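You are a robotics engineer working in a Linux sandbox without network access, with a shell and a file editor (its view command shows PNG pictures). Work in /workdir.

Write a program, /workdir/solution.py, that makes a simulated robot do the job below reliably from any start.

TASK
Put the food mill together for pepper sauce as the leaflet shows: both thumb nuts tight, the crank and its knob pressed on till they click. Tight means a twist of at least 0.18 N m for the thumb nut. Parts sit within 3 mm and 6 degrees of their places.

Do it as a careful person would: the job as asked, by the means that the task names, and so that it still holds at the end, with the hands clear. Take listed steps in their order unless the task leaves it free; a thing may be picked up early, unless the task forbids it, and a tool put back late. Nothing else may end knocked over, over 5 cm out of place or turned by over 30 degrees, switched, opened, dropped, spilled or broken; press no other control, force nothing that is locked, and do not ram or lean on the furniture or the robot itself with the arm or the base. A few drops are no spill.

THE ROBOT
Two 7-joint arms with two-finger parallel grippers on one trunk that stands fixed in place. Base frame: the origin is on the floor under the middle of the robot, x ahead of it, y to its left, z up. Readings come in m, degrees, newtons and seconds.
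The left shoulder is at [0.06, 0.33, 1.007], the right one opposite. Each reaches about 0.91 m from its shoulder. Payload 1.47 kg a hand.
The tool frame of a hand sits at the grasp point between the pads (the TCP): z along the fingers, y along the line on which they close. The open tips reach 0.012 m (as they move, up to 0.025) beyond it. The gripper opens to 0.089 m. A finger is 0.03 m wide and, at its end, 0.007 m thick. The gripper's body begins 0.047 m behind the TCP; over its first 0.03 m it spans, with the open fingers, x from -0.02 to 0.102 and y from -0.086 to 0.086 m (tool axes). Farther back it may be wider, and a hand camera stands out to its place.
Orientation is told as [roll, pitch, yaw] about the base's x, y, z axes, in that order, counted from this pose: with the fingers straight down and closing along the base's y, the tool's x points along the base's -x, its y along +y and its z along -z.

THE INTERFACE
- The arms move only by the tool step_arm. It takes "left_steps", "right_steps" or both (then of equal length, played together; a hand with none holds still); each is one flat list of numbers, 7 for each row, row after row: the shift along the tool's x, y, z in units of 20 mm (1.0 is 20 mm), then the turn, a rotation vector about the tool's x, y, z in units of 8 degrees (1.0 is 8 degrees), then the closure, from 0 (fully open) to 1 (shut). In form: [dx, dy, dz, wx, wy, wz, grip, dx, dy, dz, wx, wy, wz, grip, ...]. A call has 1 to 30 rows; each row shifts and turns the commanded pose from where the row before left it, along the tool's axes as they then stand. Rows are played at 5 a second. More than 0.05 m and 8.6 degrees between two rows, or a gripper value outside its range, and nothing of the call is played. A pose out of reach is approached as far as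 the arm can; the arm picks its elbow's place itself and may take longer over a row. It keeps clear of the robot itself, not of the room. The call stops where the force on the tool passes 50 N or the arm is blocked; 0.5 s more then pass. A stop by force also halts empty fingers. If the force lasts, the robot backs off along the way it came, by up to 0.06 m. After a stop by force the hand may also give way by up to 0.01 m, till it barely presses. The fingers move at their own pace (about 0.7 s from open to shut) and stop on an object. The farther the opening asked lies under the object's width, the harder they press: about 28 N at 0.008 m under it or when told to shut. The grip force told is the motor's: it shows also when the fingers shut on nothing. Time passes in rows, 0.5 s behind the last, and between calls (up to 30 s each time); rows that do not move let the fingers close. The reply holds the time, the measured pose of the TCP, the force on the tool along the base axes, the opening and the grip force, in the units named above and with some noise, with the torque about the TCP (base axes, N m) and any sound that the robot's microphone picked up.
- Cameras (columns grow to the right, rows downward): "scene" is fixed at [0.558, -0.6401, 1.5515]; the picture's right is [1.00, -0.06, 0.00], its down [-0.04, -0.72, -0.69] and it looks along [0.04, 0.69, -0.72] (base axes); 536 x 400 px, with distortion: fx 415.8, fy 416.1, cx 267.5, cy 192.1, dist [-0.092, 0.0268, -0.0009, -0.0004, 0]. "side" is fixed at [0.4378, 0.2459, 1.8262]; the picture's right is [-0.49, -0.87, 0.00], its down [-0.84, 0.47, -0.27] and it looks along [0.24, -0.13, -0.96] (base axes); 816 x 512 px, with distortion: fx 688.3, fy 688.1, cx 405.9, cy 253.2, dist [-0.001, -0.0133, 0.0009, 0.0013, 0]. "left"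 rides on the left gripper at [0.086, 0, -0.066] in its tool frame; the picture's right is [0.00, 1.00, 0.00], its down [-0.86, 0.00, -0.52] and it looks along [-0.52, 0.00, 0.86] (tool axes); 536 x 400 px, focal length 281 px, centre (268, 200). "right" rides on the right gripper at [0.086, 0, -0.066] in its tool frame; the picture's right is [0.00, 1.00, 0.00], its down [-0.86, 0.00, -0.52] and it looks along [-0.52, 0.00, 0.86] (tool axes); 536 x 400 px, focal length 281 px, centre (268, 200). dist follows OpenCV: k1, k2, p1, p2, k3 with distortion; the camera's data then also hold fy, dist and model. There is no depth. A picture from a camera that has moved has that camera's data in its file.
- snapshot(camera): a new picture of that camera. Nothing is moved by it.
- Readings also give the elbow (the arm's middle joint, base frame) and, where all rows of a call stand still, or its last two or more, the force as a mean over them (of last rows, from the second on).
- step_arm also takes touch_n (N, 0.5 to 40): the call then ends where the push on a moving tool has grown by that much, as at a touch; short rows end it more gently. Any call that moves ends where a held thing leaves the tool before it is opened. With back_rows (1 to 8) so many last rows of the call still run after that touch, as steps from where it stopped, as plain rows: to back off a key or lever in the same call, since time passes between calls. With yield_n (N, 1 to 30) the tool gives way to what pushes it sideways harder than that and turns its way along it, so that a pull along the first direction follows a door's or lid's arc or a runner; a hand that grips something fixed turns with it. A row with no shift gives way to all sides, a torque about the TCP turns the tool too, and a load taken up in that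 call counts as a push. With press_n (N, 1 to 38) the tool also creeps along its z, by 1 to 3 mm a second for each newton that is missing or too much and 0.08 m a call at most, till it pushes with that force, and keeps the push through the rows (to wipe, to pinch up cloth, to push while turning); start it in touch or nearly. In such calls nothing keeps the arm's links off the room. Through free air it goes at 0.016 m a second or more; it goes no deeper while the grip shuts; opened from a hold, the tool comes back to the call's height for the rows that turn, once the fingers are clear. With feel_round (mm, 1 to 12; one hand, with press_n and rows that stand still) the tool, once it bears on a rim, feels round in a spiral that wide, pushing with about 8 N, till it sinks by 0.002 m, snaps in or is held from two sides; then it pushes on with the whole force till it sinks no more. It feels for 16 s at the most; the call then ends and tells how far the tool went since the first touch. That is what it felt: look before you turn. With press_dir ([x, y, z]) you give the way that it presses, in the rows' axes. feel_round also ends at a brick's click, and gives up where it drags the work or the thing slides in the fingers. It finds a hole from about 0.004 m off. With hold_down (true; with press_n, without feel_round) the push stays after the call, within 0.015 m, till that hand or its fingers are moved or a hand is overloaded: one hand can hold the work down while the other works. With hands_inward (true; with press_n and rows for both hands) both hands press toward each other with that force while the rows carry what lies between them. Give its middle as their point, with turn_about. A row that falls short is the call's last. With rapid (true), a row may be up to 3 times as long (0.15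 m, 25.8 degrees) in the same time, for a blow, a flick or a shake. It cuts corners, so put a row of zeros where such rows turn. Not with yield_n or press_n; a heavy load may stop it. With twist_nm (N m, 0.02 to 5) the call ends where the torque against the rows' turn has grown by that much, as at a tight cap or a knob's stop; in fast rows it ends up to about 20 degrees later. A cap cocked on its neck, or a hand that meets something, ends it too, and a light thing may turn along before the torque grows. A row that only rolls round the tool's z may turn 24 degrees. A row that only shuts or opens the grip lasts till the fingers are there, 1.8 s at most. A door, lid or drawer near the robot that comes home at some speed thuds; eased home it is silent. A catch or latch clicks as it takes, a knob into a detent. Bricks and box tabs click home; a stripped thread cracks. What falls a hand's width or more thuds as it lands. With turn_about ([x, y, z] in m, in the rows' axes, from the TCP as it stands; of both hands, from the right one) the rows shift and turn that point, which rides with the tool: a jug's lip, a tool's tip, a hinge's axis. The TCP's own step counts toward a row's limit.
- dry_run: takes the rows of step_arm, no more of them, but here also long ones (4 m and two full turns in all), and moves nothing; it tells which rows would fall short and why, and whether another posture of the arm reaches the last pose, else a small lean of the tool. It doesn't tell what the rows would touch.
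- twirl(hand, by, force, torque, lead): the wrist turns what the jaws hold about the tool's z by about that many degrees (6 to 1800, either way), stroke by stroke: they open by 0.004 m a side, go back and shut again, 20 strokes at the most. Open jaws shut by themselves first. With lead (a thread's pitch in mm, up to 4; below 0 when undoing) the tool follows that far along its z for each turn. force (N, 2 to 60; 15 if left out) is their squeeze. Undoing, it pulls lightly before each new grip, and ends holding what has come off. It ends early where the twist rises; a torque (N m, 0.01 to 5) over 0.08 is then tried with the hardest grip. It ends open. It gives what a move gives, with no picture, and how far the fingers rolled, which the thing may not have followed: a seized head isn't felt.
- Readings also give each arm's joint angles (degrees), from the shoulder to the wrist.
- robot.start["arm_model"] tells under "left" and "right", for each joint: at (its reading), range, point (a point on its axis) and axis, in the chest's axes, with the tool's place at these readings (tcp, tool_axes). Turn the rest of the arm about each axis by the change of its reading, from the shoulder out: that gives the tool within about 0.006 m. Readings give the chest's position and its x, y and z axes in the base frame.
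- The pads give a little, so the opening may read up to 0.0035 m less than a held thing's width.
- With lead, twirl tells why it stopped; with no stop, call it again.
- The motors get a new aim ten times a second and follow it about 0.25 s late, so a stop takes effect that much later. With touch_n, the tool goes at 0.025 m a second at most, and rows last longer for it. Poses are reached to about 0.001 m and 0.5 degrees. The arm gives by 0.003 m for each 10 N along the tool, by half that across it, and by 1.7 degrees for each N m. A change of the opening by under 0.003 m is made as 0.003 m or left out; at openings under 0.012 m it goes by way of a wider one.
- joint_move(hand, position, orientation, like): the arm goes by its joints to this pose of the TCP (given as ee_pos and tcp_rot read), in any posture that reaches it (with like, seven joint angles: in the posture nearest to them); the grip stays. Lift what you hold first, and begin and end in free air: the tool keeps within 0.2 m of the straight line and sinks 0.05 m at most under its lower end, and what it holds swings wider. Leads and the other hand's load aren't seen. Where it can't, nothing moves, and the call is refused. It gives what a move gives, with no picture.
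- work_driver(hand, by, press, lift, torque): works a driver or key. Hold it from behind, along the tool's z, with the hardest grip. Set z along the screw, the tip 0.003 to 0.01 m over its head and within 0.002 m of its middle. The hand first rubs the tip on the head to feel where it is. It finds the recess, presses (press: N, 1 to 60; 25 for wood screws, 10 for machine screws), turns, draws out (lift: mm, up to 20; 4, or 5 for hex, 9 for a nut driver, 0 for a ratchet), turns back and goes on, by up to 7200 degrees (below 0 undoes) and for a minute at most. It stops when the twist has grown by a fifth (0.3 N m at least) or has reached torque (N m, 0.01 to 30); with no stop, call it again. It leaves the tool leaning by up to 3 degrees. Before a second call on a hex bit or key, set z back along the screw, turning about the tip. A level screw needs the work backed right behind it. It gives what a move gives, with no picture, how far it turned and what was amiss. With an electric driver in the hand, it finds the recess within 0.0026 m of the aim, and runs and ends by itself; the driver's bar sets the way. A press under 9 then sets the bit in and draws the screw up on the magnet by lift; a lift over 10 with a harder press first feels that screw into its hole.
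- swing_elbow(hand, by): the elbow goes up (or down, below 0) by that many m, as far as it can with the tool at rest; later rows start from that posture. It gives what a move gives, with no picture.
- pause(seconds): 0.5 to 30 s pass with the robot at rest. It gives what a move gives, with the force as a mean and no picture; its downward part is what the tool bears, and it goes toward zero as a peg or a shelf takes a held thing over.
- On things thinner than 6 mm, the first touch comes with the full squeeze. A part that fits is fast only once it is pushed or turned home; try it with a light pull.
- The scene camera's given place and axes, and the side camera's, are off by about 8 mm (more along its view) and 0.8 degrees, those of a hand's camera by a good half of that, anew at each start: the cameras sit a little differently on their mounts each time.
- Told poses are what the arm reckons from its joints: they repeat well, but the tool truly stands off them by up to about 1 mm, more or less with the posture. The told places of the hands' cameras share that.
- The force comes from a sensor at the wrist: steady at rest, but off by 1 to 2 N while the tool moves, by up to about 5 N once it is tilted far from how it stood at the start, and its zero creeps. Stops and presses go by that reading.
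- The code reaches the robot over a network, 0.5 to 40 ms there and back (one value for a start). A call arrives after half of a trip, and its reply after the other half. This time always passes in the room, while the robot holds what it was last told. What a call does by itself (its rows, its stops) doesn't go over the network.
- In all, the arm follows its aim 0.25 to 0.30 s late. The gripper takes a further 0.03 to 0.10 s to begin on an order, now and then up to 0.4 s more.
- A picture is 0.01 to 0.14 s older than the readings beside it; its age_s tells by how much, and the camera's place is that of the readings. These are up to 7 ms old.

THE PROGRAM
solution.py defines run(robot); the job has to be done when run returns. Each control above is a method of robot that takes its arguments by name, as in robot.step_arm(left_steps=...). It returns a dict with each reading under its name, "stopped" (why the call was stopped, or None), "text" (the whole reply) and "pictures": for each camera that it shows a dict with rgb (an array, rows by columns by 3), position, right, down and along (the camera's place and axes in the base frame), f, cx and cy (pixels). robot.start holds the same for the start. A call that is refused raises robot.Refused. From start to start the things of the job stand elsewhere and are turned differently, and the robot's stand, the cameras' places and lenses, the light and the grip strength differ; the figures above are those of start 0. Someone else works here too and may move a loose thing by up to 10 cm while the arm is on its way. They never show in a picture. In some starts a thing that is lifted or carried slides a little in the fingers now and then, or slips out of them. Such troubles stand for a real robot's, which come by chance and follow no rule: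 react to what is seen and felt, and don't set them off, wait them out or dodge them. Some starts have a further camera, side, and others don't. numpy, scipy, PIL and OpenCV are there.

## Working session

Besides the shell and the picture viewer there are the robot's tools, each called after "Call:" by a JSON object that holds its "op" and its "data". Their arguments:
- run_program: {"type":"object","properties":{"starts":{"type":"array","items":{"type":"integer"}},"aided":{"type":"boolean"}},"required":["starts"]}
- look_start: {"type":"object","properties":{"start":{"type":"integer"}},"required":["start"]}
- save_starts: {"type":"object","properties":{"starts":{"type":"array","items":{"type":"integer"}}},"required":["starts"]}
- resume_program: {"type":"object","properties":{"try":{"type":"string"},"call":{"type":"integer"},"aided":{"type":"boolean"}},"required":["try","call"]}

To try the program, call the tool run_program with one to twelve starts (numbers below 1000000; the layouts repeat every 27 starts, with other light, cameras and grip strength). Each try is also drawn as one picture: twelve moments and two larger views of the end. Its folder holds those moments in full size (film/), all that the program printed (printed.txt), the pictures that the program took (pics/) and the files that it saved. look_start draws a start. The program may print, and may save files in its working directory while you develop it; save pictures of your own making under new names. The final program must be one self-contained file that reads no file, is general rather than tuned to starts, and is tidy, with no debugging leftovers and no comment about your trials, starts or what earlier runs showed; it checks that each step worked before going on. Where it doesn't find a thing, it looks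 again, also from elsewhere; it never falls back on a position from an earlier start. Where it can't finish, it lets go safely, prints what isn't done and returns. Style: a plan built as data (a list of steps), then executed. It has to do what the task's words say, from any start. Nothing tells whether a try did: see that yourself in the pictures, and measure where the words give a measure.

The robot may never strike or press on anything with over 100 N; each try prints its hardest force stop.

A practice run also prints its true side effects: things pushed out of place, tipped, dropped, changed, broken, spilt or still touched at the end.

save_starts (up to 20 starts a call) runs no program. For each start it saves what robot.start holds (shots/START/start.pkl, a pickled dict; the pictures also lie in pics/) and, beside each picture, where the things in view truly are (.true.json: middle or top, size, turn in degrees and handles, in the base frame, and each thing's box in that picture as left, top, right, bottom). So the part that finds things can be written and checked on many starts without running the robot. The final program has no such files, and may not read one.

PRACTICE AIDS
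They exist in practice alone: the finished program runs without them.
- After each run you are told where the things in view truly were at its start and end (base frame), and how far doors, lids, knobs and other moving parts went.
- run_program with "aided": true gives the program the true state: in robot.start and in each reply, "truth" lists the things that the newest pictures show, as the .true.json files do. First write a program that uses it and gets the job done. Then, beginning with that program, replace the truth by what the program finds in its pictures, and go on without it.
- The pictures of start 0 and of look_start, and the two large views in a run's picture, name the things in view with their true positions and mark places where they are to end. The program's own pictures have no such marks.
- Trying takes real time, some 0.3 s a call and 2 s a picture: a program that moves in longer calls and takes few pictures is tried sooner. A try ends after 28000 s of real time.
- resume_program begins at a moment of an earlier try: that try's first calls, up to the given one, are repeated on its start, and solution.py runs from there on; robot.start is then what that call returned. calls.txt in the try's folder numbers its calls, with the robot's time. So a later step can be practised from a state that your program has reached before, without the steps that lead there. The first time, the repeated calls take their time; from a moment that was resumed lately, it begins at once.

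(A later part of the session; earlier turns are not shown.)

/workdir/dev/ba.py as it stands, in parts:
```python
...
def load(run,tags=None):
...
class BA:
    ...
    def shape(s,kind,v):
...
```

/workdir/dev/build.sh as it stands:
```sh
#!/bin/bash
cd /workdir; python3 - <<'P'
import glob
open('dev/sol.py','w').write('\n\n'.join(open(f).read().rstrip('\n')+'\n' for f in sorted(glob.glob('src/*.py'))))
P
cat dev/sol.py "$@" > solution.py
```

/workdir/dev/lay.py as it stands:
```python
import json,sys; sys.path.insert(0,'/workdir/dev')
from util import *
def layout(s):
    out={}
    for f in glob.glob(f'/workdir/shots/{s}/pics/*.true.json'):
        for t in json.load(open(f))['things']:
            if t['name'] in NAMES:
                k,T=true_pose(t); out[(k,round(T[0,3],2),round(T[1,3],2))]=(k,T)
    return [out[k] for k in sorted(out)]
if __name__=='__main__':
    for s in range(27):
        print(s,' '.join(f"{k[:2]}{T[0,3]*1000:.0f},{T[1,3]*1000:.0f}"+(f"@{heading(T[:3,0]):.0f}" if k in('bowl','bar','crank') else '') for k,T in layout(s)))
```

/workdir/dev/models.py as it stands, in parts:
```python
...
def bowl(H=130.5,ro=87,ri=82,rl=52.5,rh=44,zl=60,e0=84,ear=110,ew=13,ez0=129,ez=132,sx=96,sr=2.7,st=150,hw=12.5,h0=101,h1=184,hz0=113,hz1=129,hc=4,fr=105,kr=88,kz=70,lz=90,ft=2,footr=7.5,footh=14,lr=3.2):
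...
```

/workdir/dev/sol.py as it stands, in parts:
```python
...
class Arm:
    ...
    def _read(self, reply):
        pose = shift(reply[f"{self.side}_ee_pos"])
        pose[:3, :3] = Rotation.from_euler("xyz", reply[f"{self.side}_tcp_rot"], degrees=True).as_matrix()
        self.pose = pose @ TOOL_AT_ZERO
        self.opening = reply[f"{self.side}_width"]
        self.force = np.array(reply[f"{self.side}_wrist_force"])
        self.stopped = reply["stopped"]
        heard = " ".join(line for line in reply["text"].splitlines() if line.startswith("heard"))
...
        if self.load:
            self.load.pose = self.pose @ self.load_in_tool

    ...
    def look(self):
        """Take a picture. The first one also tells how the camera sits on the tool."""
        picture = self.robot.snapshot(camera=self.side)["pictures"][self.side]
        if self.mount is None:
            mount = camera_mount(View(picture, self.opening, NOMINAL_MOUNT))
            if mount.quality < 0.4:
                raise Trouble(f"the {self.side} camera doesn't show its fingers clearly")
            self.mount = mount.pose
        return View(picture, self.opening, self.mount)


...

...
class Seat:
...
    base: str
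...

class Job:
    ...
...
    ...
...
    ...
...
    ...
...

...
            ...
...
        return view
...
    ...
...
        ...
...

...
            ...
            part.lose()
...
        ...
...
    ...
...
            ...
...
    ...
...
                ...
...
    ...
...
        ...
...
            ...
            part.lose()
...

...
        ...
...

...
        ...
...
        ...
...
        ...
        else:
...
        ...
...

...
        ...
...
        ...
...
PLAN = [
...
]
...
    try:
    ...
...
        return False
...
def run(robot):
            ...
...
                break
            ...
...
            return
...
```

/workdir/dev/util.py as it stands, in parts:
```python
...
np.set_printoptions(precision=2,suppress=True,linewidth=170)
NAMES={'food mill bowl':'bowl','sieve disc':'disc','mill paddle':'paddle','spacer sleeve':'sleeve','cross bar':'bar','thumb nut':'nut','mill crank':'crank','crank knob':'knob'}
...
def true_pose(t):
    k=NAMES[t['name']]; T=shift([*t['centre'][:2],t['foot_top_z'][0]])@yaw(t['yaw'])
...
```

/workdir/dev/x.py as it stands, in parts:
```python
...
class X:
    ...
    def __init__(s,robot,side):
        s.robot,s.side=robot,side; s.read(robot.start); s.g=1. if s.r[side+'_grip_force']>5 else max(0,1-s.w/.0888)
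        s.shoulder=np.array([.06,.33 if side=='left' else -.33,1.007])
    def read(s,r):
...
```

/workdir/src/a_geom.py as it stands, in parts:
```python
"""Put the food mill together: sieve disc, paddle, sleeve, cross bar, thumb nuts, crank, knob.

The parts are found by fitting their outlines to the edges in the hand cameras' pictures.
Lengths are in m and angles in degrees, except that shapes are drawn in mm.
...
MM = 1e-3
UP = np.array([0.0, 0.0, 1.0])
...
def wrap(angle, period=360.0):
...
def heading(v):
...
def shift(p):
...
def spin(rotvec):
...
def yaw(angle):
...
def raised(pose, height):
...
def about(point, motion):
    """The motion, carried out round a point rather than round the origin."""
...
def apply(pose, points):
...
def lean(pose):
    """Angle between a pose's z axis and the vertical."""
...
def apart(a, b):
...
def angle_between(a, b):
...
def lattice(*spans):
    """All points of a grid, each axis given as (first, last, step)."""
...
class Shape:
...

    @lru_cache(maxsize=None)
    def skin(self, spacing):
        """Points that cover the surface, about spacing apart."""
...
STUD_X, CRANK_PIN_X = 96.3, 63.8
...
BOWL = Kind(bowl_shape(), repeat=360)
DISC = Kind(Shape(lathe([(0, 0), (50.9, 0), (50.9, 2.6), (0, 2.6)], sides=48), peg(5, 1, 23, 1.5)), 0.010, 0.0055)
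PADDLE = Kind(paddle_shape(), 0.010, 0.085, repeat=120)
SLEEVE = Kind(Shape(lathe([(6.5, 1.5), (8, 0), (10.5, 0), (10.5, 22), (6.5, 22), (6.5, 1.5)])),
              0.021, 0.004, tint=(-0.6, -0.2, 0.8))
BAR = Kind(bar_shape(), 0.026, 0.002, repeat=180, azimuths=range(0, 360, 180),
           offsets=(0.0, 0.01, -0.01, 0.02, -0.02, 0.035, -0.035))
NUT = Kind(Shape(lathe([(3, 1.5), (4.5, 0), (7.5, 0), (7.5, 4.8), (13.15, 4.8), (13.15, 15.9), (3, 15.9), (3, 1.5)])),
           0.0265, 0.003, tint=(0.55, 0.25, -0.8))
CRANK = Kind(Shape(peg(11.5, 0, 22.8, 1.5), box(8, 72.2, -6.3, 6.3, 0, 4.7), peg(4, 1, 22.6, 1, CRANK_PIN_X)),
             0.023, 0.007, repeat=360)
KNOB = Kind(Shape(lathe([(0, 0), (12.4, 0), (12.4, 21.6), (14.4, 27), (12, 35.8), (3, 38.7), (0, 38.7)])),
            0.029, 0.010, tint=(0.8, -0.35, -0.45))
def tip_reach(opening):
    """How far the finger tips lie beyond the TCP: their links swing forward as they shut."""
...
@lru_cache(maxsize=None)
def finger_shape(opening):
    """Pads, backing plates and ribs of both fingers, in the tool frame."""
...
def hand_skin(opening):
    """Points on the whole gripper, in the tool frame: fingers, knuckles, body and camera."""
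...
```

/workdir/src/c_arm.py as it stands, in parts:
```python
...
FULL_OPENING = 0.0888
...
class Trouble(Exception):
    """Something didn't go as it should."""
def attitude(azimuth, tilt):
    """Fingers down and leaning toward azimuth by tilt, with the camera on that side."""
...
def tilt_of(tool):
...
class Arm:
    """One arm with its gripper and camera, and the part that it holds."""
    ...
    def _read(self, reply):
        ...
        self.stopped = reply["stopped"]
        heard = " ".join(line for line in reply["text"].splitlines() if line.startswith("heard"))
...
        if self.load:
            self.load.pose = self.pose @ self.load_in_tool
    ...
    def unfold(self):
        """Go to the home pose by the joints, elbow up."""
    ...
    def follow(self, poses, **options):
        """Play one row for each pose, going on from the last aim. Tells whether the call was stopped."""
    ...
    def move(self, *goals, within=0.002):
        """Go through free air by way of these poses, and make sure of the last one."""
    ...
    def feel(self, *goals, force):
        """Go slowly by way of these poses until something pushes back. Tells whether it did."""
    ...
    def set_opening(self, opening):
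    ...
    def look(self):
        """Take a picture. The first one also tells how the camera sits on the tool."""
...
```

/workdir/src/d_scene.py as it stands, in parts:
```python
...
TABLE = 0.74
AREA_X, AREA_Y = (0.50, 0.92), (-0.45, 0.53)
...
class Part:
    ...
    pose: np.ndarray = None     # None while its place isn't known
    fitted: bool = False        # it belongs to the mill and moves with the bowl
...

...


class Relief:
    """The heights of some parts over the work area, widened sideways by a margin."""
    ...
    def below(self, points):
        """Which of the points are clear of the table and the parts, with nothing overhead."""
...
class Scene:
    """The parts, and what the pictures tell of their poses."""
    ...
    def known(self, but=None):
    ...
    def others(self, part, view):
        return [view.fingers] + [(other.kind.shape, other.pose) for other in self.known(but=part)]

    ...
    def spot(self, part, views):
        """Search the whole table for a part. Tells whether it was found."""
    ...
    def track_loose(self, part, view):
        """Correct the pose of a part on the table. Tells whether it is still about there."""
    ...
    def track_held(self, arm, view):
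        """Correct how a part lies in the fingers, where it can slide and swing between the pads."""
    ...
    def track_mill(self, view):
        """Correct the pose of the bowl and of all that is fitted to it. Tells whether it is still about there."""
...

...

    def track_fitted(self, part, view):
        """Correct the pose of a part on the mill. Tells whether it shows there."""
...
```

```bash
cd /workdir; cat > src/e_grips.py <<'E'
# ---------------------------------------------------------------- choosing grips

SPARE = 0.018       # by which the fingers open wider than a part
HEADROOM = 0.02     # between what is carried and the highest thing on the table
TILTS = range(0, 41, 5)


@lru_cache(maxsize=None)
def grip(kind, azimuth, tilt, offset=0.0):
    """The tool's pose in the frame of a part that it holds."""
    tool = attitude(azimuth, tilt) @ shift([0, 0, 0.008 - tip_reach(kind.width)])
    lowest = apply(tool, finger_shape(kind.width).corners)[:, 2].min()
    return shift([offset, 0, kind.low - lowest]) @ tool


def poke(azimuth, tilt):
    """The tool's pose when the lowest spot of its shut fingers is at the origin."""
    corners = apply(attitude(azimuth, tilt), finger_shape(0.0).corners)
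    return shift(-corners[corners[:, 2] < corners[:, 2].min() + 0.3 * MM].mean(0)) @ attitude(azimuth, tilt)


@dataclass
class Carry:
    cost: float
    arm: Arm
    grip: np.ndarray
    goal: np.ndarray


class Planner:
    """Chooses the arm and the grip for handling a part, within reach and clear of all other parts."""

    def __init__(self, scene, arms, part):
        self.arms, self.part, self.kind = arms, part, part.kind
        self.tight, self.roomy, self.wide = (Relief(scene.known(but=part), m) for m in (0.004, 0.010, 0.030))
        self.ceiling = scene.top(but=part) + HEADROOM

    def cost(self, arm, tool, opening, foot):
        """Of bringing the tool down to a pose from above; foot is the height of what it carries there."""
        strain = max(arm.strain(tool), arm.strain(raised(tool, max(self.ceiling - foot, 0.02))))
        if strain == np.inf:
            return strain
        hand = apply(tool, hand_skin(opening))
        if not self.tight.below(hand).all():
            return np.inf
        return strain + 2 * (not self.roomy.below(hand).all())

    def grip_cost(self, arm, pose, hold):
        return self.cost(arm, pose @ hold, self.kind.width + SPARE, pose[2, 3])

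    def carry(self, start, goal, twist=0):
        """The best way to take the part from start to goal and to twist it there, if there is one."""
        kind, options = self.kind, []
        for arm, tilt, offset in itertools.product(self.arms, TILTS, kind.offsets):
            picks = {a: self.grip_cost(arm, start, grip(kind, a, tilt, offset)) for a in kind.azimuths}
            for a in sorted(picks, key=picks.get)[:len(picks) if kind.repeat else 1]:
                hold = grip(kind, a, tilt, offset)
                for turn in range(0, 360, kind.repeat or 15) if picks[a] < np.inf else ():
                    end = goal @ yaw(turn)
                    put = max(self.grip_cost(arm, end @ yaw(-t), hold) for t in {0, twist})
                    ease = abs(tilt - 20) / 15 + abs(offset) / 0.015 + angle_between(start, end) / 120
                    options.append(Carry(picks[a] + put + ease, arm, hold, end))
        return min((option for option in options if option.cost < np.inf), key=lambda o: o.cost, default=None)

    def free_poses(self, near):
        """Poses at which the part can stand on the table with room round it, the nearest first."""
        places = lattice((0.57, 0.78, 0.03), (-0.36, 0.42, 0.03), (TABLE, TABLE, 1))
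        for place in sorted(places, key=lambda place: norm(place - near[:3, 3])):
            for turn in range(0, 360, 45) if self.kind.repeat else (0,):
                points = apply(shift(place + UP * MM) @ yaw(turn), self.kind.shape.skin(0.009))
                on_table = np.all((points[:, :2] > (AREA_X[0] + 0.03, AREA_Y[0] + 0.03)) & (points[:, 1:2] < AREA_Y[1] - 0.03))
                if on_table and self.wide.below(points).all():
                    yield shift(place) @ yaw(turn)

    def relay(self, goal, twist):
        """A way to take the part to a place on the table from which it can be taken to goal."""
        for pose in self.free_poses(near=self.part.pose):
            first = self.carry(self.part.pose, pose)
            second = first and self.carry(pose, goal, twist)
            if second and second.cost < 5:
                return first
        raise Trouble(f"no arm can take the {self.part.name} to its place")

    def strokes(self):
        """Arm, tilt, first azimuth and length of the longest strokes by which the part can be turned clockwise."""
        place, options = shift(self.part.pose[:3, 3]), []
        for arm, tilt in itertools.product(self.arms, TILTS):
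            ahead = 15 * round(heading(place[:3, 3] - arm.shoulder) / 15)
            for half in range(0, 121, 15):
                if max(self.grip_cost(arm, place, grip(self.kind, ahead + a, tilt)) for a in (half, -half)) == np.inf:
                    break
                if half >= 30:
                    options.append((2 * half - 2 * tilt, arm, tilt, ahead + half, 2 * half))
        if not options:
            raise Trouble(f"no arm can turn the {self.part.name}")
        return max(options, key=lambda option: option[0])[1:]

    def push(self):
        """The arm, and its tool's pose from the part's top, with which to push on the part."""
        top, options = shift(self.part.pose[:3, 3] + UP * self.kind.height), []
        for arm, tilt, azimuth in itertools.product(self.arms, TILTS, range(-30, 91, 15)):
            cost = self.cost(arm, top @ poke(azimuth, tilt), 0.0, top[2, 3])
            options.append((cost + abs(tilt - 10) / 15 - azimuth / 45, arm, poke(azimuth, tilt)))
        cost, arm, tool = min(options, key=lambda option: option[0])
        if cost == np.inf:
            raise Trouble(f"no arm can push on the {self.part.name}")
        return arm, tool
E
cat > src/f_job.py <<'E'
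# ---------------------------------------------------------------- the job

KINDS = {"bowl": BOWL, "cross bar": BAR, "paddle": PADDLE, "sieve disc": DISC, "left nut": NUT,
         "right nut": NUT, "knob": KNOB, "sleeve": SLEEVE, "crank": CRANK}
# From where each hand looks over the table: x, y, azimuth, tilt.
VIEWPOINTS = {"right": [(0.72, -0.18, 0, 30), (0.59, -0.20, 0, 24)],
              "left": [(0.72, 0.32, 0, 30), (0.59, 0.33, 0, 24), (0.66, 0.11, -20, 30)]}
THREAD_PITCH = 1 * MM
RUNNING_TWIST, TIGHT_TWIST = 0.14, 0.24     # N m
PUSH_FORCES = (10, 17, 24, 31, 38)          # N
ATTEMPTS = 6


@dataclass(frozen=True)
class Seat:
    """Where a part comes to rest when it is put on. Lengths in mm."""
    base: str
    at: tuple               # in the base's frame
    depth: float            # from where it can first touch anything down to its rest
    studs: float = 0.0      # height over its rest at which it has to find the studs
    twist: float = 0.0      # turn that starts it on a thread


class Job:
    def __init__(self, robot):
        self.arms = {side: Arm(robot, side) for side in VIEWPOINTS}
        self.scene = Scene(KINDS)

    def planner(self, part):
        return Planner(self.scene, list(self.arms.values()), part)

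    # ---- getting about

    def aloft(self, arm, tool):
        """The pose, raised as far as needed for the hand and its load to pass over everything."""
        points = hand_skin(0.0)
        if arm.load:
            points = np.r_[points, apply(arm.load_in_tool, arm.load.kind.shape.corners)]
        return raised(tool, max(self.scene.top(but=arm.load) + HEADROOM - apply(tool, points)[:, 2].min(), 0))

    def fly(self, arm, goal, opening=None):
        """Go up, across and down to goal; the fingers take their new opening up in the air."""
        start, end = self.aloft(arm, arm.pose), self.aloft(arm, goal)
        halfway = shift((start + end)[:3, 3] / 2) @ attitude((heading(start[:3, 0]) + heading(end[:3, 0])) / 2,
                                                             (tilt_of(start) + tilt_of(end)) / 2)
        arm.move(start, self.aloft(arm, halfway), end)
        if opening is not None:
            arm.set_opening(opening)
        if apart(end, goal) > MM:
            arm.move(goal)

    def park(self, but=None):
        for arm in self.arms.values():
            if arm is not but and apart(arm.pose, arm.home) > 0.02:
                self.fly(arm, arm.home)

    def travel(self, arm, goal, opening=None):
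        self.park(but=arm)
        self.fly(arm, goal, opening)

    # ---- looking

    def look_from(self, side, x, y, azimuth, tilt):
        arm = self.arms[side]
        goal = self.aloft(arm, shift([x, y, TABLE + 0.275]) @ attitude(azimuth, tilt))
        self.travel(arm, goal, None if arm.load else FULL_OPENING)
        return arm.look()

    def lookouts(self, near):
        """Pictures of the table from ever other places, beginning near a point."""
        busy = [side for side, arm in self.arms.items() if arm.load]
        places = [(side, *place) for side in busy or VIEWPOINTS for place in VIEWPOINTS[side]]
        for aside in (0, 1, -1):
            for side, x, y, azimuth, tilt in sorted(places, key=lambda p: np.hypot(p[1] + 0.04 - near[0], p[2] - near[1])):
                yield self.look_from(side, x, y + 0.09 * aside, azimuth + 20 * aside, tilt)

    def find(self, part):
        if not any(self.scene.spot(part, [view]) for view in self.lookouts(part.last_seen)):
            raise Trouble(f"the {part.name} is nowhere to be seen")

    def look_at_mill(self, arm):
        """Take a picture and bring the mill and the hand's load up to date."""
        scene, view = self.scene, arm.look()
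        if arm.load:
            scene.track_held(arm, view)
        if not scene.track_mill(view):
            found = any(scene.spot_mill(v) for v in itertools.chain([view], self.lookouts(scene.bowl.pose[:3, 3])))
            raise Trouble("the bowl isn't where it was" if found else "the bowl is nowhere to be seen")
        return view

    def seat_pose(self, part, seat, turned_as):
        """The part's pose on its seat: of those that look alike, the one that is turned most like a given one."""
        pose = self.scene.parts[seat.base].pose @ shift(np.array(seat.at) * MM)
        turn, ahead = heading(turned_as[:3, 0]), heading(self.scene.bowl.pose[:3, 0])
        return shift(pose[:3, 3]) @ yaw(turn + wrap(ahead - turn, part.kind.repeat) if part.kind.repeat else turn)

    # ---- handling

    def close_on(self, arm, part):
        arm.set_opening(0)
        if abs(arm.opening - part.kind.width) > 0.003:
            raise Trouble(f"the fingers didn't get hold of the {part.name}")

    def take(self, part, carry):
        arm, kind = carry.arm, part.kind
        clear = kind.height - kind.low
        self.travel(arm, raised(part.pose @ carry.grip, clear + 0.03), kind.width + SPARE)
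        if not self.scene.track_loose(part, arm.look()):
            part.lose()
            raise Trouble(f"the {part.name} isn't where it was")
        tool = part.pose @ carry.grip
        arm.move(raised(tool, clear + 0.006), within=0.001)
        if arm.feel(tool, force=6):
            raise Trouble(f"the fingers met something on their way round the {part.name}")
        self.close_on(arm, part)
        arm.load, arm.load_in_tool = part, inv(carry.grip)

    def release(self, arm):
        part, arm.load = arm.load, None
        arm.set_opening(part.kind.width + SPARE)
        arm.move(raised(arm.pose, part.kind.height - part.kind.low + 0.02))

    def set_down(self, arm, pose):
        part = arm.load
        tool = pose @ inv(arm.load_in_tool)
        self.travel(arm, raised(tool, 0.03))
        arm.feel(raised(tool, -0.015), force=4)
        self.release(arm)
        part.pose = pose

    def line_up(self, arm, seat):
        """Bring the hand's load straight over its seat. Gives the tool's pose with the load seated."""
        part, base = arm.load, self.scene.parts[seat.base]
        for _ in range(4):
            view = self.look_at_mill(arm)
            if base.kind is CRANK:
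                self.scene.track_fitted(base, view)
            pose = self.seat_pose(part, seat, part.pose)
            if self.planner(part).grip_cost(arm, raised(pose, 0.001), inv(arm.load_in_tool)) == np.inf:
                raise Trouble(f"the {part.name} can't be put on as it lies in the fingers")
            tool = pose @ inv(arm.load_in_tool)
            hover = raised(tool, (seat.depth + 6) * MM)
            if apart(arm.pose, hover) < 0.002 and angle_between(arm.pose, hover) < 2:
                break
            arm.move(hover, within=0.001)
        return tool

    def recover(self):
        """Put down what a hand holds, and take the hands up from the work."""
        for arm in self.arms.values():
            part = arm.load
            if part and arm.opening < 0.003:
                arm.load = None
                part.lose()
            elif part:
                planner, hold = self.planner(part), inv(arm.load_in_tool)
                poses = (pose @ yaw(0 if part.kind.repeat else heading(part.pose[:3, 0])) for pose in planner.free_poses(part.pose))
                pose = next((pose for pose in poses if planner.grip_cost(arm, raised(pose, 0.01), hold) < 2), None)
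                if pose is None:
                    raise Trouble(f"there is no room to put the {part.name} down")
                self.set_down(arm, pose)
            elif arm.closure == 1 and arm.opening > 0.003:
                arm.set_opening(arm.opening + SPARE)
            if apart(arm.pose, self.aloft(arm, arm.pose)) > MM:
                arm.move(self.aloft(arm, arm.pose))

    # ---- the steps

    def survey(self):
        for arm in self.arms.values():
            if arm.mount is None:
                arm.unfold()
        views = [self.look_from(side, *place) for side, places in VIEWPOINTS.items() for place in places]
        for part in self.scene.parts.values():
            if part.pose is None and not self.scene.spot(part, views):
                self.find(part)
        left, right = self.scene.parts["left nut"], self.scene.parts["right nut"]
        left.pose, right.pose = sorted((left.pose, right.pose), key=lambda p: norm(p[:3, 3] - self.arms["left"].shoulder))

    def put(self, name, seat):
        part = self.scene.parts[name]
        if part.pose is None:
            self.find(part)
        goal = self.seat_pose(part, seat, part.pose)
        if not self.planner(part).carry(part.pose, goal, seat.twist):
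            relay = self.planner(part).relay(goal, seat.twist)
            self.take(part, relay)
            self.set_down(relay.arm, relay.goal)
        carry = self.planner(part).carry(part.pose, goal, seat.twist)
        arm = carry.arm
        self.take(part, carry)
        self.travel(arm, self.aloft(arm, carry.goal @ carry.grip))

        tool = self.line_up(arm, seat)
        axis = self.seat_pose(part, seat, part.pose)[:3, 3]
        way = [raised(tool, (seat.depth + 2) * MM)]
        if seat.studs:
            sway = (0, 0.7, 1.4, 0.7, 0, -0.7, -1.4, -0.7, 0, 0.7, 0)
            way += [raised(about(axis, yaw(a)) @ tool, (seat.studs - 0.6 * i) * MM) for i, a in enumerate(sway)]
        arm.feel(*way, raised(tool, -0.005), force=8 if seat.studs else 4)
        part.clicked = arm.heard_click
        self.look_at_mill(arm)
        if apart(part.pose, self.seat_pose(part, seat, part.pose)) > 0.0025 or lean(part.pose) > 4:
            raise Trouble(f"the {name} didn't go down onto its seat")
        if seat.twist:
            self.turn(arm, part, seat.twist, TIGHT_TWIST)
        self.release(arm)
        part.pose, part.fitted = self.seat_pose(part, seat, part.pose), True
        if not self.scene.track_fitted(part, self.look_at_mill(arm)):
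            part.lose()
            raise Trouble(f"the {name} doesn't show on its seat")

    def turn(self, arm, nut, angle, twist=None):
        """Turn the hand clockwise round a nut, following its thread. Tells whether the twist rose that high."""
        step = 23 if lean(arm.aim) > 178 else 8.4
        turns = np.linspace(0, angle, int(abs(angle) / step) + 2)[1:]
        centre = arm.aim[:3, 3] if step > 10 else nut.pose[:3, 3]
        axis = arm.aim[:3, 2] if step > 10 else -UP
        way = [shift(axis * THREAD_PITCH * a / 360) @ about(centre, spin(axis * a)) @ arm.aim for a in turns]
        return arm.follow(way, **({"twist_nm": twist} if twist else {}))

    def tighten(self, name):
        nut, bar = self.scene.parts[name], self.scene.parts["cross bar"]
        arm, tilt, azimuth, stroke = self.planner(nut).strokes()
        hold, opening = grip(NUT, azimuth, tilt), NUT.width + 0.014
        seated = bar.pose[2, 3] + 0.01

        def regrip():
            if not self.scene.track_fitted(nut, self.look_at_mill(arm)):
                raise Trouble(f"the {name} doesn't show on its stud")
            tool = shift(nut.pose[:3, 3]) @ hold
            if apart(arm.pose, tool) > 0.001 or angle_between(arm.pose, tool) > 1:
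                arm.move(tool)
            self.close_on(arm, nut)

        def swing_back():
            arm.set_opening(opening)
            self.turn(arm, nut, -((azimuth - heading(arm.aim[:3, 0]) + 20) % 360 - 20))

        self.travel(arm, raised(shift(nut.pose[:3, 3]) @ hold, 0.03), opening)
        self.scene.track_fitted(nut, self.look_at_mill(arm))
        arm.move(raised(shift(nut.pose[:3, 3]) @ hold, 0.018), within=0.001)
        if arm.feel(shift(nut.pose[:3, 3]) @ hold, force=6):
            raise Trouble(f"the fingers met something on their way round the {name}")
        for _ in range(int(9 * 360 / stroke) + 4):
            regrip()
            resisted = self.turn(arm, nut, stroke, RUNNING_TWIST)
            turned = (azimuth - heading(arm.pose[:3, 0]) + 20) % 360 - 20
            nut.pose[2, 3] = max(nut.pose[2, 3] - THREAD_PITCH * turned / 360, seated)
            swing_back()
            if resisted:
                regrip()
                if self.turn(arm, nut, 20, TIGHT_TWIST):
                    break
                swing_back()
        else:
            raise Trouble(f"the {name} doesn't get tight")
        self.turn(arm, nut, 20)     # finger-tight: on until the pads slip
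        arm.set_opening(opening)
        arm.move(raised(arm.pose, 0.03))
        if nut.pose[2, 3] > seated + 0.002:
            raise Trouble(f"the {name} is stuck above the bar")

    def press(self, name):
        part = self.scene.parts[name]
        if part.clicked:
            return
        arm, hold = self.planner(part).push()
        top = shift(part.pose[:3, 3] + UP * part.kind.height)
        self.travel(arm, raised(top @ hold, 0.02), part.kind.width + SPARE)
        if not self.scene.track_fitted(part, self.look_at_mill(arm)):
            raise Trouble(f"the {name} doesn't show on its seat")
        tool = shift(part.pose[:3, 3] + UP * part.kind.height) @ hold
        arm.set_opening(0)
        if not arm.feel(raised(tool, 0.008), raised(tool, -0.008), force=3):
            raise Trouble(f"the fingers missed the {name}")
        for force in PUSH_FORCES:
            if arm.heard_click:
                break
            relief = ((tool - arm.pose)[:3, 3] + 0.3 * MM * arm.force) * [1, 1, 0]
            arm.aim = arm.pose
            arm.follow([shift(np.clip(relief, -0.002, 0.002)) @ arm.pose] * 5,
                       press_n=force, press_dir=(-arm.pose[2, :3]).tolist(), hold_down=True)
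        part.clicked = arm.heard_click
        arm.move(raised(tool, 0.02))
        if not part.clicked:
            raise Trouble(f"the {name} didn't click")
        part.pose = raised(part.pose, -0.0015)


@dataclass(frozen=True)
class Step:
    text: str
    action: object
    arguments: tuple = ()


PLAN = [
    Step("find the parts", Job.survey),
    Step("put the sieve disc into the bowl", Job.put, ("sieve disc", Seat("bowl", (0, 0, 59.5), 95))),
    Step("put the paddle on the disc's pin", Job.put, ("paddle", Seat("sieve disc", (0, 0, 2.6), 22))),
    Step("put the sleeve on the shaft", Job.put, ("sleeve", Seat("paddle", (0, 0, 45.2), 74))),
    Step("put the cross bar on", Job.put, ("cross bar", Seat("bowl", (0, 0, 130.8), 50, studs=19.5))),
    Step("start the left thumb nut", Job.put, ("left nut", Seat("bowl", (-STUD_X, 0, 146.8), 4, twist=45))),
    Step("tighten the left thumb nut", Job.tighten, ("left nut",)),
    Step("start the right thumb nut", Job.put, ("right nut", Seat("bowl", (STUD_X, 0, 146.8), 4, twist=45))),
    Step("tighten the right thumb nut", Job.tighten, ("right nut",)),
    Step("put the crank on the shaft", Job.put, ("crank", Seat("cross bar", (0, 0, 34.4), 16))),
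    Step("press the crank till it clicks", Job.press, ("crank",)),
    Step("put the knob on the crank", Job.put, ("knob", Seat("crank", (CRANK_PIN_X, 0, 6.3), 17))),
    Step("press the knob till it clicks", Job.press, ("knob",)),
    Step("take the hands clear", Job.park),
]


def attempt(robot, action, *arguments):
    """Carry out an action. Tells whether it worked, and prints why if it didn't."""
    try:
        action(*arguments)
    except (Trouble, robot.Refused) as trouble:
        print(f"  trouble: {trouble}")
        return False
    return True


def run(robot):
    job = Job(robot)
    for number, step in enumerate(PLAN):
        for _ in range(ATTEMPTS):
            if attempt(robot, step.action, job, *step.arguments):
                print(f"done: {step.text}")
                break
            attempt(robot, job.recover)
        else:
            attempt(robot, job.park)
            print("not done:", "; ".join(rest.text for rest in PLAN[number:]))
            return
    print("The food mill is put together.")
E
python3 - <<'E'
import re
def sub(f,a,b):
    s=open(f).read(); assert a in s,(f,a); open(f,'w').write(s.replace(a,b))
sub('src/a_geom.py','def finger_shape','@lru_cache(maxsize=None)\ndef finger_shape')
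sub('src/c_arm.py','''        self.heard = " ".join(line for line in reply["text"].splitlines() if line.startswith("heard"))
''','''        heard = " ".join(line for line in reply["text"].splitlines() if line.startswith("heard"))
        self.heard_click = "snap" in heard or "click" in heard
''')
sub('src/d_scene.py','''moves with the bowl
''','''moves with the bowl
    clicked: bool = False
    last_seen: tuple = (np.mean(AREA_X), np.mean(AREA_Y))

    def lose(self):
        self.last_seen, self.pose, self.fitted = tuple(self.pose[:2, 3]), None, False
''')
sub('src/d_scene.py','''    def track_fitted(''','''    def spot_mill(self, view):
        """Search the whole table for the bowl with all that is fitted to it. Tells whether it was found."""
        before = {part: part.pose for part in self.known() if part.fitted}
        for part in before:
            part.pose = None
        found = self.spot(self.bowl, [view])
        motion = self.bowl.pose @ inv(before[self.bowl]) if found else np.eye(4)
        for part, pose in before.items():
            part.pose = motion @ pose
        return found

    def track_fitted(''')
sub('src/d_scene.py',', hiding=()','')
sub('src/d_scene.py','[view.fingers, *hiding]','[view.fingers]')
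sub('dev/util.py','def true_pose','SHAPES=dict(bowl=BOWL.shape,disc=DISC.shape,paddle=PADDLE.shape,sleeve=SLEEVE.shape,bar=BAR.shape,nut=NUT.shape,crank=CRANK.shape,knob=KNOB.shape)\ndef true_pose')
E
cat > dev/sub.py <<'E'
def sub(f,a,b):
    import glob
    f=glob.glob(f'/workdir/src/{f}_*.py')[0] if len(f)==1 else f
    s=open(f).read(); assert s.count(a)==1,(f,s.count(a),a); open(f,'w').write(s.replace(a,b))
def span(f,a,b,new):
    import glob
    f=glob.glob(f'/workdir/src/{f}_*.py')[0] if len(f)==1 else f
    s=open(f).read(); i=s.index(a); j=s.index(b,i+1) if b else len(s); open(f,'w').write(s[:i]+new+s[j:])
E
cat > dev/t4.py <<'E'
# offline planner check on all layouts
from lay import *
import types
def job_for(s):
    robot=types.SimpleNamespace(start=pickle.load(open(f'/workdir/shots/{s}/start.pkl','rb'))); j=Job(robot); L=layout(s)
    nuts=sorted([T for k,T in L if k=='nut'],key=lambda p:norm(p[:3,3]-j.arms['left'].shoulder))
    for n,p in j.scene.parts.items(): p.pose=nuts[n=='right nut'] if 'nut' in n else next(T for k,T in L if k in n)
    return j
def d(arm,T): return f"{heading(T[:3,0]):.0f}"
if __name__=='__main__':
  for s in map(int,sys.argv[1:]) if sys.argv[1:] else range(27):
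    j=job_for(s); out=[]; t=time.time()
    for st in PLAN[1:-1]:
        part=j.scene.parts[st.arguments[0]]; pl=j.planner(part)
        try:
            if st.action is Job.put:
                seat=st.arguments[1]; goal=j.seat_pose(part,seat,part.pose); c=pl.carry(part.pose,goal,seat.twist); r=''
                if not c: c=pl.relay(goal,seat.twist); part.pose=c.goal; r=f'RELAY{c.arm.side[0]}'; c=pl.carry(part.pose,goal,seat.twist)
                out.append(f"{r}{c.arm.side[0]}{tilt_of(c.grip):.0f}:{d(c.arm,part.pose@c.grip)}>{d(c.arm,c.goal@c.grip)}"+(f"o{apply(c.grip,[0,0,.017])[0]*1000:.0f}c{c.cost:.0f}" if part.kind is BAR else '')); part.pose=c.goal; part.fitted=True
            elif st.action is Job.tighten: a,t_,az,n=pl.strokes(); out.append(f"[{a.side[0]}{t_},{n}]")
            elif st.action is Job.press: a,T=pl.push(); out.append(f"({a.side[0]}{tilt_of(T):.0f},{d(a,T)})")
        except Trouble as e: out.append('FAIL')
    print(s,*out,f'{time.time()-t:.0f}s')
E
bash dev/build.sh; cd dev; OMP_NUM_THREADS=1 python3 t4.py
```

```text
0 l10:-4>-4 l20:-0>-32 l15:20>-10 l25:-2>-92o0c3 l20:-46>-1 [l0,240] r20:41>41 [r20,150] l20:-20>-47 (l10,30) r20:11>11 (r20,60) 1s
1 l10:-8>-8 l20:-25>1 l20:3>-12 l20:-2>-89o-35c7 l25:-38>7 [l0,240] r20:15>45 [r15,120] r25:36>16 (l10,30) r20:17>17 (r20,45) 1s
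2 l10:-11>-41 l20:-6>-31 l20:10>-5 l30:2>-91o-35c6 l20:-37>8 [l0,240] r15:16>46 [r0,240] r20:11>44 (r20,45) r20:24>24 (r15,60) 1s
3 l10:2>-13 l20:-1>-28 l20:-22>-22 l20:6>-88o0c2 l20:-42>3 [l0,240] r20:13>43 [r15,120] l20:-30>-28 (l10,30) r20:9>9 (r20,45) 1s
4 l10:2>2 l25:-9>-5 l20:17>2 l40:7>-95o-35c7 l20:-37>8 [l0,240] l20:-48>-18 [r0,240] r20:32>25 (r20,60) r20:20>20 (r15,60) 1s
5 l10:3>3 l20:-16>4 l20:11>-4 FAIL l20:-46>-1 [l0,240] r20:48>48 [r15,150] r30:69>64 (r20,75) r25:18>18 (r10,75) 4s
6 l10:0>0 l25:-9>8 l15:-16>-16 l40:6>-97o-35c7 l25:-38>7 [l0,240] r20:47>47 [r0,240] r20:10>38 (r20,60) r20:14>14 (r15,75) 1s
7 l10:-8>7 l20:-27>2 l15:4>4 l25:6>-88o0c3 l20:-55>5 [l0,240] r20:6>51 [l25,120] l20:-37>-13 (l15,30) r25:15>15 (r30,60) 1s
8 l10:-2>-2 l20:-17>-13 l20:-9>-9 r20:1>92o35c7 l20:-34>11 [l0,240] l20:-50>-5 [r0,240] r20:33>17 (r15,60) r20:12>12 (r10,60) 1s
9 l10:-0>-0 l20:-2>-32 l20:30>-0 RELAYrl30:0>-92o0c4 l20:-5>10 [l0,240] l20:-48>-3 [l15,150] r25:54>43 (l10,30) r20:15>15 (r20,60) 1s
10 l10:-5>-20 l20:-8>-26 l20:14>-1 l20:2>-86o-35c5 l20:-39>6 [l0,240] r20:52>52 [r10,150] l20:-40>-11 (r20,45) r20:20>20 (r15,45) 1s
11 l5:6>-9 l20:4>-14 l20:5>-10 r20:6>91o20c4 l20:-39>6 [l0,240] r20:13>43 [r0,240] l20:-27>-29 (r20,75) r20:18>18 (r15,75) 1s
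12 l10:-2>-2 l30:-10>-3 l10:-3>-3 RELAYrr20:0>87o-10c4 l25:-47>13 [l0,240] r20:32>47 [r10,150] r20:11>27 (r25,60) r20:20>20 (r20,75) 1s
13 l10:2>-28 l20:-22>-2 l20:24>-6 r20:6>88o-35c4 l20:-40>5 [l0,240] l20:-43>-13 [r0,240] r20:28>43 (r20,60) r35:19>19 (r15,75) 1s
14 l10:6>-9 l20:-0>-21 l20:10>-5 l30:-8>-96o-35c7 l20:-45>0 [l0,240] l25:-38>-8 [r15,120] r25:18>9 (l10,15) r20:13>13 (r25,60) 1s
15 l10:1>-14 l20:-14>-14 l20:6>-9 RELAYrr25:90>91o0c3 l20:-46>-1 [l0,240] l20:-42>-12 [r0,240] l20:-32>-29 (r20,60) r30:10>25 (r15,75) 1s
16 l10:-1>-1 l20:-13>-21 l20:12>-3 RELAYrr30:-45>99o0c4 l20:-39>6 [l0,240] r20:5>50 [r0,240] l20:-29>-36 (r20,75) r25:15>15 (r15,75) 1s
17 l10:-2>-2 l20:-17>0 l20:1>1 l35:0>-90o-35c8 l20:-39>6 [l0,240] l20:-43>-13 [r15,120] l25:-34>-30 (l10,15) r20:13>13 (r20,45) 1s
18 l5:-0>-0 l20:-25>-6 l20:-22>-22 l20:0>-81o0c2 l20:-38>7 [l0,240] r15:14>44 [r10,150] r20:21>24 (r20,60) r20:17>17 (r15,60) 1s
19 l10:-1>-1 l20:-11>-23 l20:0>0 l20:-4>-83o0c2 l20:-40>5 [l0,240] r20:52>52 [r10,150] r20:42>22 (r20,60) r20:12>12 (r15,45) 1s
20 l10:0>0 l20:-16>-11 l20:-1>-1 l30:2>-86o-35c5 l20:-34>11 [l0,240] l20:-40>-10 [l0,240] r20:16>49 (r20,45) r20:11>11 (r15,45) 1s
21 l10:-8>-8 l20:-20>-16 l20:3>3 l20:3>-91o0c2 l20:-41>4 [l0,240] l20:-43>-13 [l15,150] r20:38>29 (l10,30) r20:15>15 (r20,60) 1s
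22 l10:-6>-21 l20:-14>0 l15:4>4 l30:-1>-90o0c4 l20:-37>8 [l5,150] r20:-20>40 [r30,120] l20:-36>-30 (l15,0) r25:15>15 (r25,45) 1s
23 l10:-5>-5 l20:-23>7 l15:9>-6 l20:2>-83o0c2 l20:-44>1 [l0,240] r20:10>40 [r10,150] l20:-33>-23 (r20,60) r20:21>21 (r15,45) 1s
24 l10:4>4 l20:-21>-1 l20:-5>-5 l25:-2>-91o0c4 l20:-42>3 [l10,150] l25:-43>-13 [l35,120] l20:-23>-46 (l20,15) r25:16>31 (r30,45) 1s
25 l10:1>-14 l20:-11>-10 l20:-30>-30 FAIL l20:-47>-2 [l0,240] r20:42>42 [r10,120] r20:67>50 (r20,75) r20:62>32 (r10,60) 4s
26 l10:-0>-15 l20:-7>-6 l20:-29>-29 r20:-1>84o-35c5 l20:-50>10 [l0,240] r20:17>47 [l0,240] r20:39>24 (r25,60) r20:9>9 (r15,45) 1s
```

```bash
cd /workdir; python3 - <<'E'
import sys; sys.path.insert(0,'dev')
from sub import *
sub('a','offsets=(0.0, 0.01, -0.01, 0.02, -0.02, 0.035, -0.035))','offsets=tuple(x * MM for x in range(-72, 73, 12)))')
E
cat > dev/dbg.py <<'E'


# ======== debugging wrapper (not part of the final program)
import pickle as _pk, time as _tm, traceback as _tb
_N={'food mill bowl':BOWL,'sieve disc':DISC,'mill paddle':PADDLE,'spacer sleeve':SLEEVE,'cross bar':BAR,'thumb nut':NUT,'mill crank':CRANK,'crank knob':KNOB}
_S=dict(t=0,truth=[],log=[],f=None,job=None,n=0,tr=[])
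def _d(*a): _S['f'].write(f"{_S['t']:.0f} "+' '.join(str(x) for x in a)+'\n'); _S['f'].flush()
def _v(x,k=1): return '['+' '.join(f'{y:.{k}f}' for y in x)+']'
def _err(part,pose):
    if pose is None: return ''
    c=part.kind.shape.corners; mid=(c.min(0)+c.max(0))/2
    if part.kind is PADDLE: mid[:2]=0
    p=apply(pose,mid); ts=[t for t in _S['truth'] or [] if _N.get(t['name']) is part.kind]
    if not ts: return f'at{_v(pose[:3,3]*1000,0)} yaw{heading(pose[:3,0]):.0f} lean{lean(pose):.1f}'
    t=min(ts,key=lambda t:norm(p-t['centre']))
    return f"e{_v((p-t['centre'])*1000)}"+(f" a{wrap(heading(pose[:3,0])-t['yaw'],part.kind.repeat):.1f}" if part.kind.repeat else '')+(f" lean{lean(pose):.1f}/{t['tilt']}" if lean(pose)>.8 or t['tilt'] else '')
class _R:
    def __init__(s,r): s.r=r; s.start=r.start; s.Refused=r.Refused
    def __getattr__(s,k):
        def call(**kw):
            r=getattr(s.r,k)(**kw); _S['n']+=1; _S['t']=r.get('time_s',_S['t'])
            if k=='snapshot':
                _S['truth']=r.get('truth'); j=_S['job']; a=j.arms.get(kw['camera']); pic=dict(r['pictures'][kw['camera']])
                _S['log'].append(dict(tag=f"{_S['t']:.0f}s c{_S['n']}",cam=kw['camera'],pic=pic,truth=r.get('truth'),opening=a and a.opening,mount=a and a.mount,pose=a and a.pose,load=a and a.load and (a.load.name,a.load_in_tool),parts={n:(None if p.pose is None else p.pose.copy(),p.fitted) for n,p in j.scene.parts.items()}))
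            else:
                side='left' if 'left_steps' in kw or kw.get('hand')=='left' else 'right'
                ex=[l for l in r['text'].split('\n') if not l.startswith(('left_','right_','chest','time_s'))]
                ex=[l.split('; the commanded')[0].replace('the force on the tool changed by as much as was asked','touch').replace('the torque grew by the amount asked','twist')[:200] for l in ex]
                if ex or 'press_n' in kw: _d(f"  c{_S['n']}",side[0],{q:v for q,v in kw.items() if q in('press_n','twist_nm','touch_n')},_v(np.array(r[side+'_ee_pos'])*1000),'F',_v(r[side+'_wrist_force']),'Mz',r[side+'_moment'][2],'w',r[side+'_width'],r[side+'_grip_force'],*ex)
            return r
        return call
_best0=Scene._best
def _best(self,part,*a,**k): m=_best0(self,part,*a,**k); _S['m']=(part,m); return m
Scene._best=_best
def _wrap(name):
    f=getattr(Scene,name)
    def g(self,*a,**k):
        t=_tm.process_time()
        try: return f(self,*a,**k)
        finally: part,m=_S['m']; _d(f"  v{len(_S['log'])-1}",name,part.name,f'q{m.quality:.2f}/{m.shown:.2f}',_err(part,m.pose),f'{_tm.process_time()-t:.1f}s')
    setattr(Scene,name,g)
for _n in dir(Scene):
    if _n.startswith(('track','spot')): _wrap(_n)
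_init0=Job.__init__
def _init(self,robot): _init0(self,robot); _S['job']=self
Job.__init__=_init
_take0=Job.take
def _take(self,part,c): _d('take',part.name,c.arm.side,f'tilt{tilt_of(c.grip):.0f} off{apply(c.grip,[0,0,.017])[0]*1000:.0f} cost{c.cost:.1f}'); return _take0(self,part,c)
Job.take=_take
_print=print
def print(*a):
    _d(f"c{_S['n']}",*a)
    if not a[0].startswith('done'): _S['tr'].append(f"{_S['t']:.0f} "+' '.join(a).strip()[:110])
    j=_S['job']; _S.setdefault('states',{})[_S['n']]=({n:{k:(v.copy() if isinstance(v,np.ndarray) else v) for k,v in vars(p).items() if k!='kind'} for n,p in j.scene.parts.items()},{s:(a.mount,a.closure,a.load and a.load.name,a.load_in_tool) for s,a in j.arms.items()})
_run0=run
def run(robot):
    _S.update(f=open('dbg.txt','w'),log=[],n=_S.get('n0',0),tr=[]); t=_tm.process_time()
    try: _run0(_R(robot))
    except Exception: _d(_tb.format_exc()); raise
    finally: _pk.dump(_S['log'],open('log.pkl','wb')); _pk.dump(_S.get('states'),open('states.pkl','wb')); _print('\n'.join(_S['tr'][-12:]),f'cpu {_tm.process_time()-t:.0f}s')
def _resume(folder,call,step):
    parts,arms=_pk.load(open(f'/workdir/runs/{folder}/states.pkl','rb'))[call]; del PLAN[:step]; _S['n0']=call
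    def init(self,robot):
        _init(self,robot)
        for n,v in parts.items(): vars(self.scene.parts[n]).update(v)
        for s,(m,c,l,h) in arms.items(): a=self.arms[s]; a.mount,a.closure,a.load,a.load_in_tool=m,c,l and self.scene.parts[l],h
    Job.__init__=init
E
bash dev/build.sh dev/dbg.py; cd dev; OMP_NUM_THREADS=1 python3 t4.py | cut -d' ' -f1,5 | tr '\n' ' '; df -h /workdir | tail -1
```

```text
0 l25:-2>-92o0c3 1 l20:-2>-89o-48c5 2 r20:2>89o-48c5 3 l20:6>-88o0c2 4 r20:7>85o-60c5 5 l25:-3>-86o-72c9 6 r20:6>83o-60c5 7 l25:6>-88o0c3 8 r20:1>92o48c7 9 r25:-6>88o-72c7 10 l20:2>-86o-36c5 11 r15:6>91o12c4 12 r20:-7>87o-72c7 13 r20:6>88o-36c4 14 l25:-8>-96o-48c6 15 r25:-2>91o48c7 16 r20:-1>99o24c7 17 l20:0>-90o-60c6 18 l20:0>-81o0c2 19 l20:-4>-83o0c2 20 l20:2>-86o-48c5 21 l20:3>-91o0c2 22 l30:-1>-90o0c4 23 l20:2>-83o0c2 24 l25:-2>-91o0c4 25 l20:0>-85o-72c9 26 l20:-1>-96o-24c4 /dev/vda        252G  2.0G   80G   3% /
```

Call:
{"op": "run_program", "data": {"starts": [0,5], "aided": true}}

```text
start 0: the program ran to its end; ended at 270 s after 121 calls; force stops 0; side effects: none; picture: runs/015_start0/film.png
truly, at the start (base frame, m): food mill bowl middle [0.733, 0.098, 0.815], turned -92.0 degrees; sieve disc middle [0.586, 0.292, 0.751], turned 176.0 degrees; mill paddle middle [0.76, 0.335, 0.799], turned -60.0 degrees; spacer sleeve middle [0.573, 0.391, 0.751], turned 155.0 degrees; cross bar middle [0.63, -0.05, 0.748], turned -2.0 degrees; thumb nut middle [0.554, -0.109, 0.748], turned 179.0 degrees; thumb nut middle [0.63, -0.272, 0.748], turned 161.0 degrees; mill crank middle [0.648, -0.139, 0.751], turned -65.0 degrees; crank knob middle [0.767, -0.129, 0.759], turned -169.0 degrees
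truly, at the end (base frame, m): food mill bowl middle [0.733, 0.098, 0.815], turned -92.0 degrees; sieve disc middle [0.63, 0.301, 0.751], turned 170.0 degrees; mill paddle middle [0.76, 0.335, 0.799], turned -60.0 degrees; spacer sleeve middle [0.573, 0.391, 0.751], turned 155.0 degrees; cross bar middle [0.63, -0.05, 0.748], turned -2.0 degrees; thumb nut middle [0.554, -0.109, 0.748], turned 179.0 degrees; thumb nut middle [0.63, -0.272, 0.748], turned 161.0 degrees; mill crank middle [0.648, -0.139, 0.751], turned -65.0 degrees; crank knob middle [0.767, -0.129, 0.759], turned -169.0 degrees; rubber bung middle [0.618, 0.549, 0.753], turned 180.0 degrees; gift box left front ear middle [0.57, -0.551, 0.741], turned to -0.0 degrees (shut 90.0, open 0.0); gift box left inner wall middle [0.649, -0.479, 0.741], turned to -0.0 degrees (shut 90.0, open 0.0); gift box left wall top middle [0.649, -0.51, 0.741], turned to -0.0 degrees (shut 90.0, open 0.0); gift box left outer wall middle [0.649, -0.541, 0.741], turned to -0.0 degrees (shut 90.0, open 0.0); jar lid middle [0.598, 0.659, 0.757], turned 180.0 degrees; airlock cap middle [0.713, 0.564, 0.748], turned 180.0 degrees
truly, parts that move: gift box left front ear turns from 90 (shut) to 0 (open) degrees: -0 at the start, -0 to -0 on the way, -0 at the end; gift box left inner wall turns from 90 (shut) to 0 (open) degrees: -0 at the start, -0 to -0 on the way, -0 at the end; gift box left wall top turns from 90 (shut) to 0 (open) degrees: -0 at the start, -0 to -0 on the way, -0 at the end; gift box left outer wall turns from 90 (shut) to 0 (open) degrees: -0 at the start, -0 to -0 on the way, -0 at the end; gift box front wall turns from 90 (shut) to 0 (open) degrees: 0 at the start, 0 to 0 on the way, 0 at the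 end; gift box left back ear turns from 90 (shut) to 0 (open) degrees: 0 at the start, 0 to 0 on the way, 0 at the end
61 trouble: the fingers didn't get hold of the sieve disc
67 trouble: the sieve disc isn't where it was
108 trouble: the bowl isn't where it was
158 trouble: the bowl isn't where it was
206 trouble: the bowl isn't where it was
254 trouble: the bowl isn't where it was
270 not done: put the sieve disc into the bowl; put the paddle on the disc's pin; put the sleeve on the shaft; put cpu 103s

start 5: the program ran to its end; ended at 631 s after 378 calls; force stops 0; side effects: none; picture: runs/015_start5/film.png
truly, at the start (base frame, m): food mill bowl middle [0.721, 0.091, 0.815], turned -86.0 degrees; sieve disc middle [0.612, 0.294, 0.751], turned -177.0 degrees; mill paddle middle [0.746, 0.32, 0.799], turned -106.0 degrees; spacer sleeve middle [0.686, 0.409, 0.751], turned 146.0 degrees; cross bar middle [0.689, -0.063, 0.748], turned -3.0 degrees; thumb nut middle [0.558, -0.143, 0.748], turned -151.0 degrees; thumb nut middle [0.578, -0.238, 0.748], turned 168.0 degrees; mill crank middle [0.652, -0.206, 0.751], turned -81.0 degrees; crank knob middle [0.823, -0.173, 0.759], turned -177.0 degrees
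truly, at the end (base frame, m): food mill bowl middle [0.716, 0.087, 0.815], turned -90.0 degrees; sieve disc middle [0.668, 0.086, 0.811], turned 165.0 degrees; mill paddle middle [0.668, 0.086, 0.861], turned -89.0 degrees; spacer sleeve middle [0.668, 0.086, 0.858], turned 143.0 degrees; cross bar middle [0.668, 0.086, 0.879], turned -90.0 degrees; thumb nut middle [0.667, 0.183, 0.889], turned -123.0 degrees; thumb nut middle [0.667, -0.009, 0.889], turned -174.0 degrees; mill crank middle [0.668, 0.056, 0.915], turned -90.0 degrees; crank knob middle [0.668, 0.022, 0.929], turned -175.0 degrees; gift box left front ear middle [0.57, -0.551, 0.741], turned to -0.0 degrees (shut 90.0, open 0.0); rubber bung middle [0.618, 0.549, 0.753], turned 180.0 degrees; gift box left inner wall middle [0.649, -0.479, 0.741], turned to -0.0 degrees (shut 90.0, open 0.0); gift box left wall top middle [0.649, -0.51, 0.741], turned to -0.0 degrees (shut 90.0, open 0.0); gift box left outer wall middle [0.649, -0.541, 0.741], turned to -0.0 degrees (shut 90.0, open 0.0); jar lid middle [0.598, 0.659, 0.757], turned 180.0 degrees; airlock cap middle [0.713, 0.564, 0.748], turned 180.0 degrees
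truly, parts that move: gift box left front ear turns from 90 (shut) to 0 (open) degrees: -0 at the start, -0 to -0 on the way, -0 at the end; gift box left inner wall turns from 90 (shut) to 0 (open) degrees: -0 at the start, -0 to -0 on the way, -0 at the end; gift box left wall top turns from 90 (shut) to 0 (open) degrees: -0 at the start, -0 to -0 on the way, -0 at the end; gift box left outer wall turns from 90 (shut) to 0 (open) degrees: -0 at the start, -0 to -0 on the way, -0 at the end; gift box front wall turns from 90 (shut) to 0 (open) degrees: 0 at the start, 0 to 0 on the way, 0 at the end; gift box left back ear turns from 90 (shut) to 0 (open) degrees: 0 at the start, 0 to 0 on the way, 0 at the end; gift box left lid wing turns from 90 (shut) to 0 (open) degrees: 0 at the start, 0 to 0 on the way, 0 at the end
90 trouble: the bowl isn't where it was
138 trouble: the bowl isn't where it was
631 The food mill is put together. cpu 88s
```

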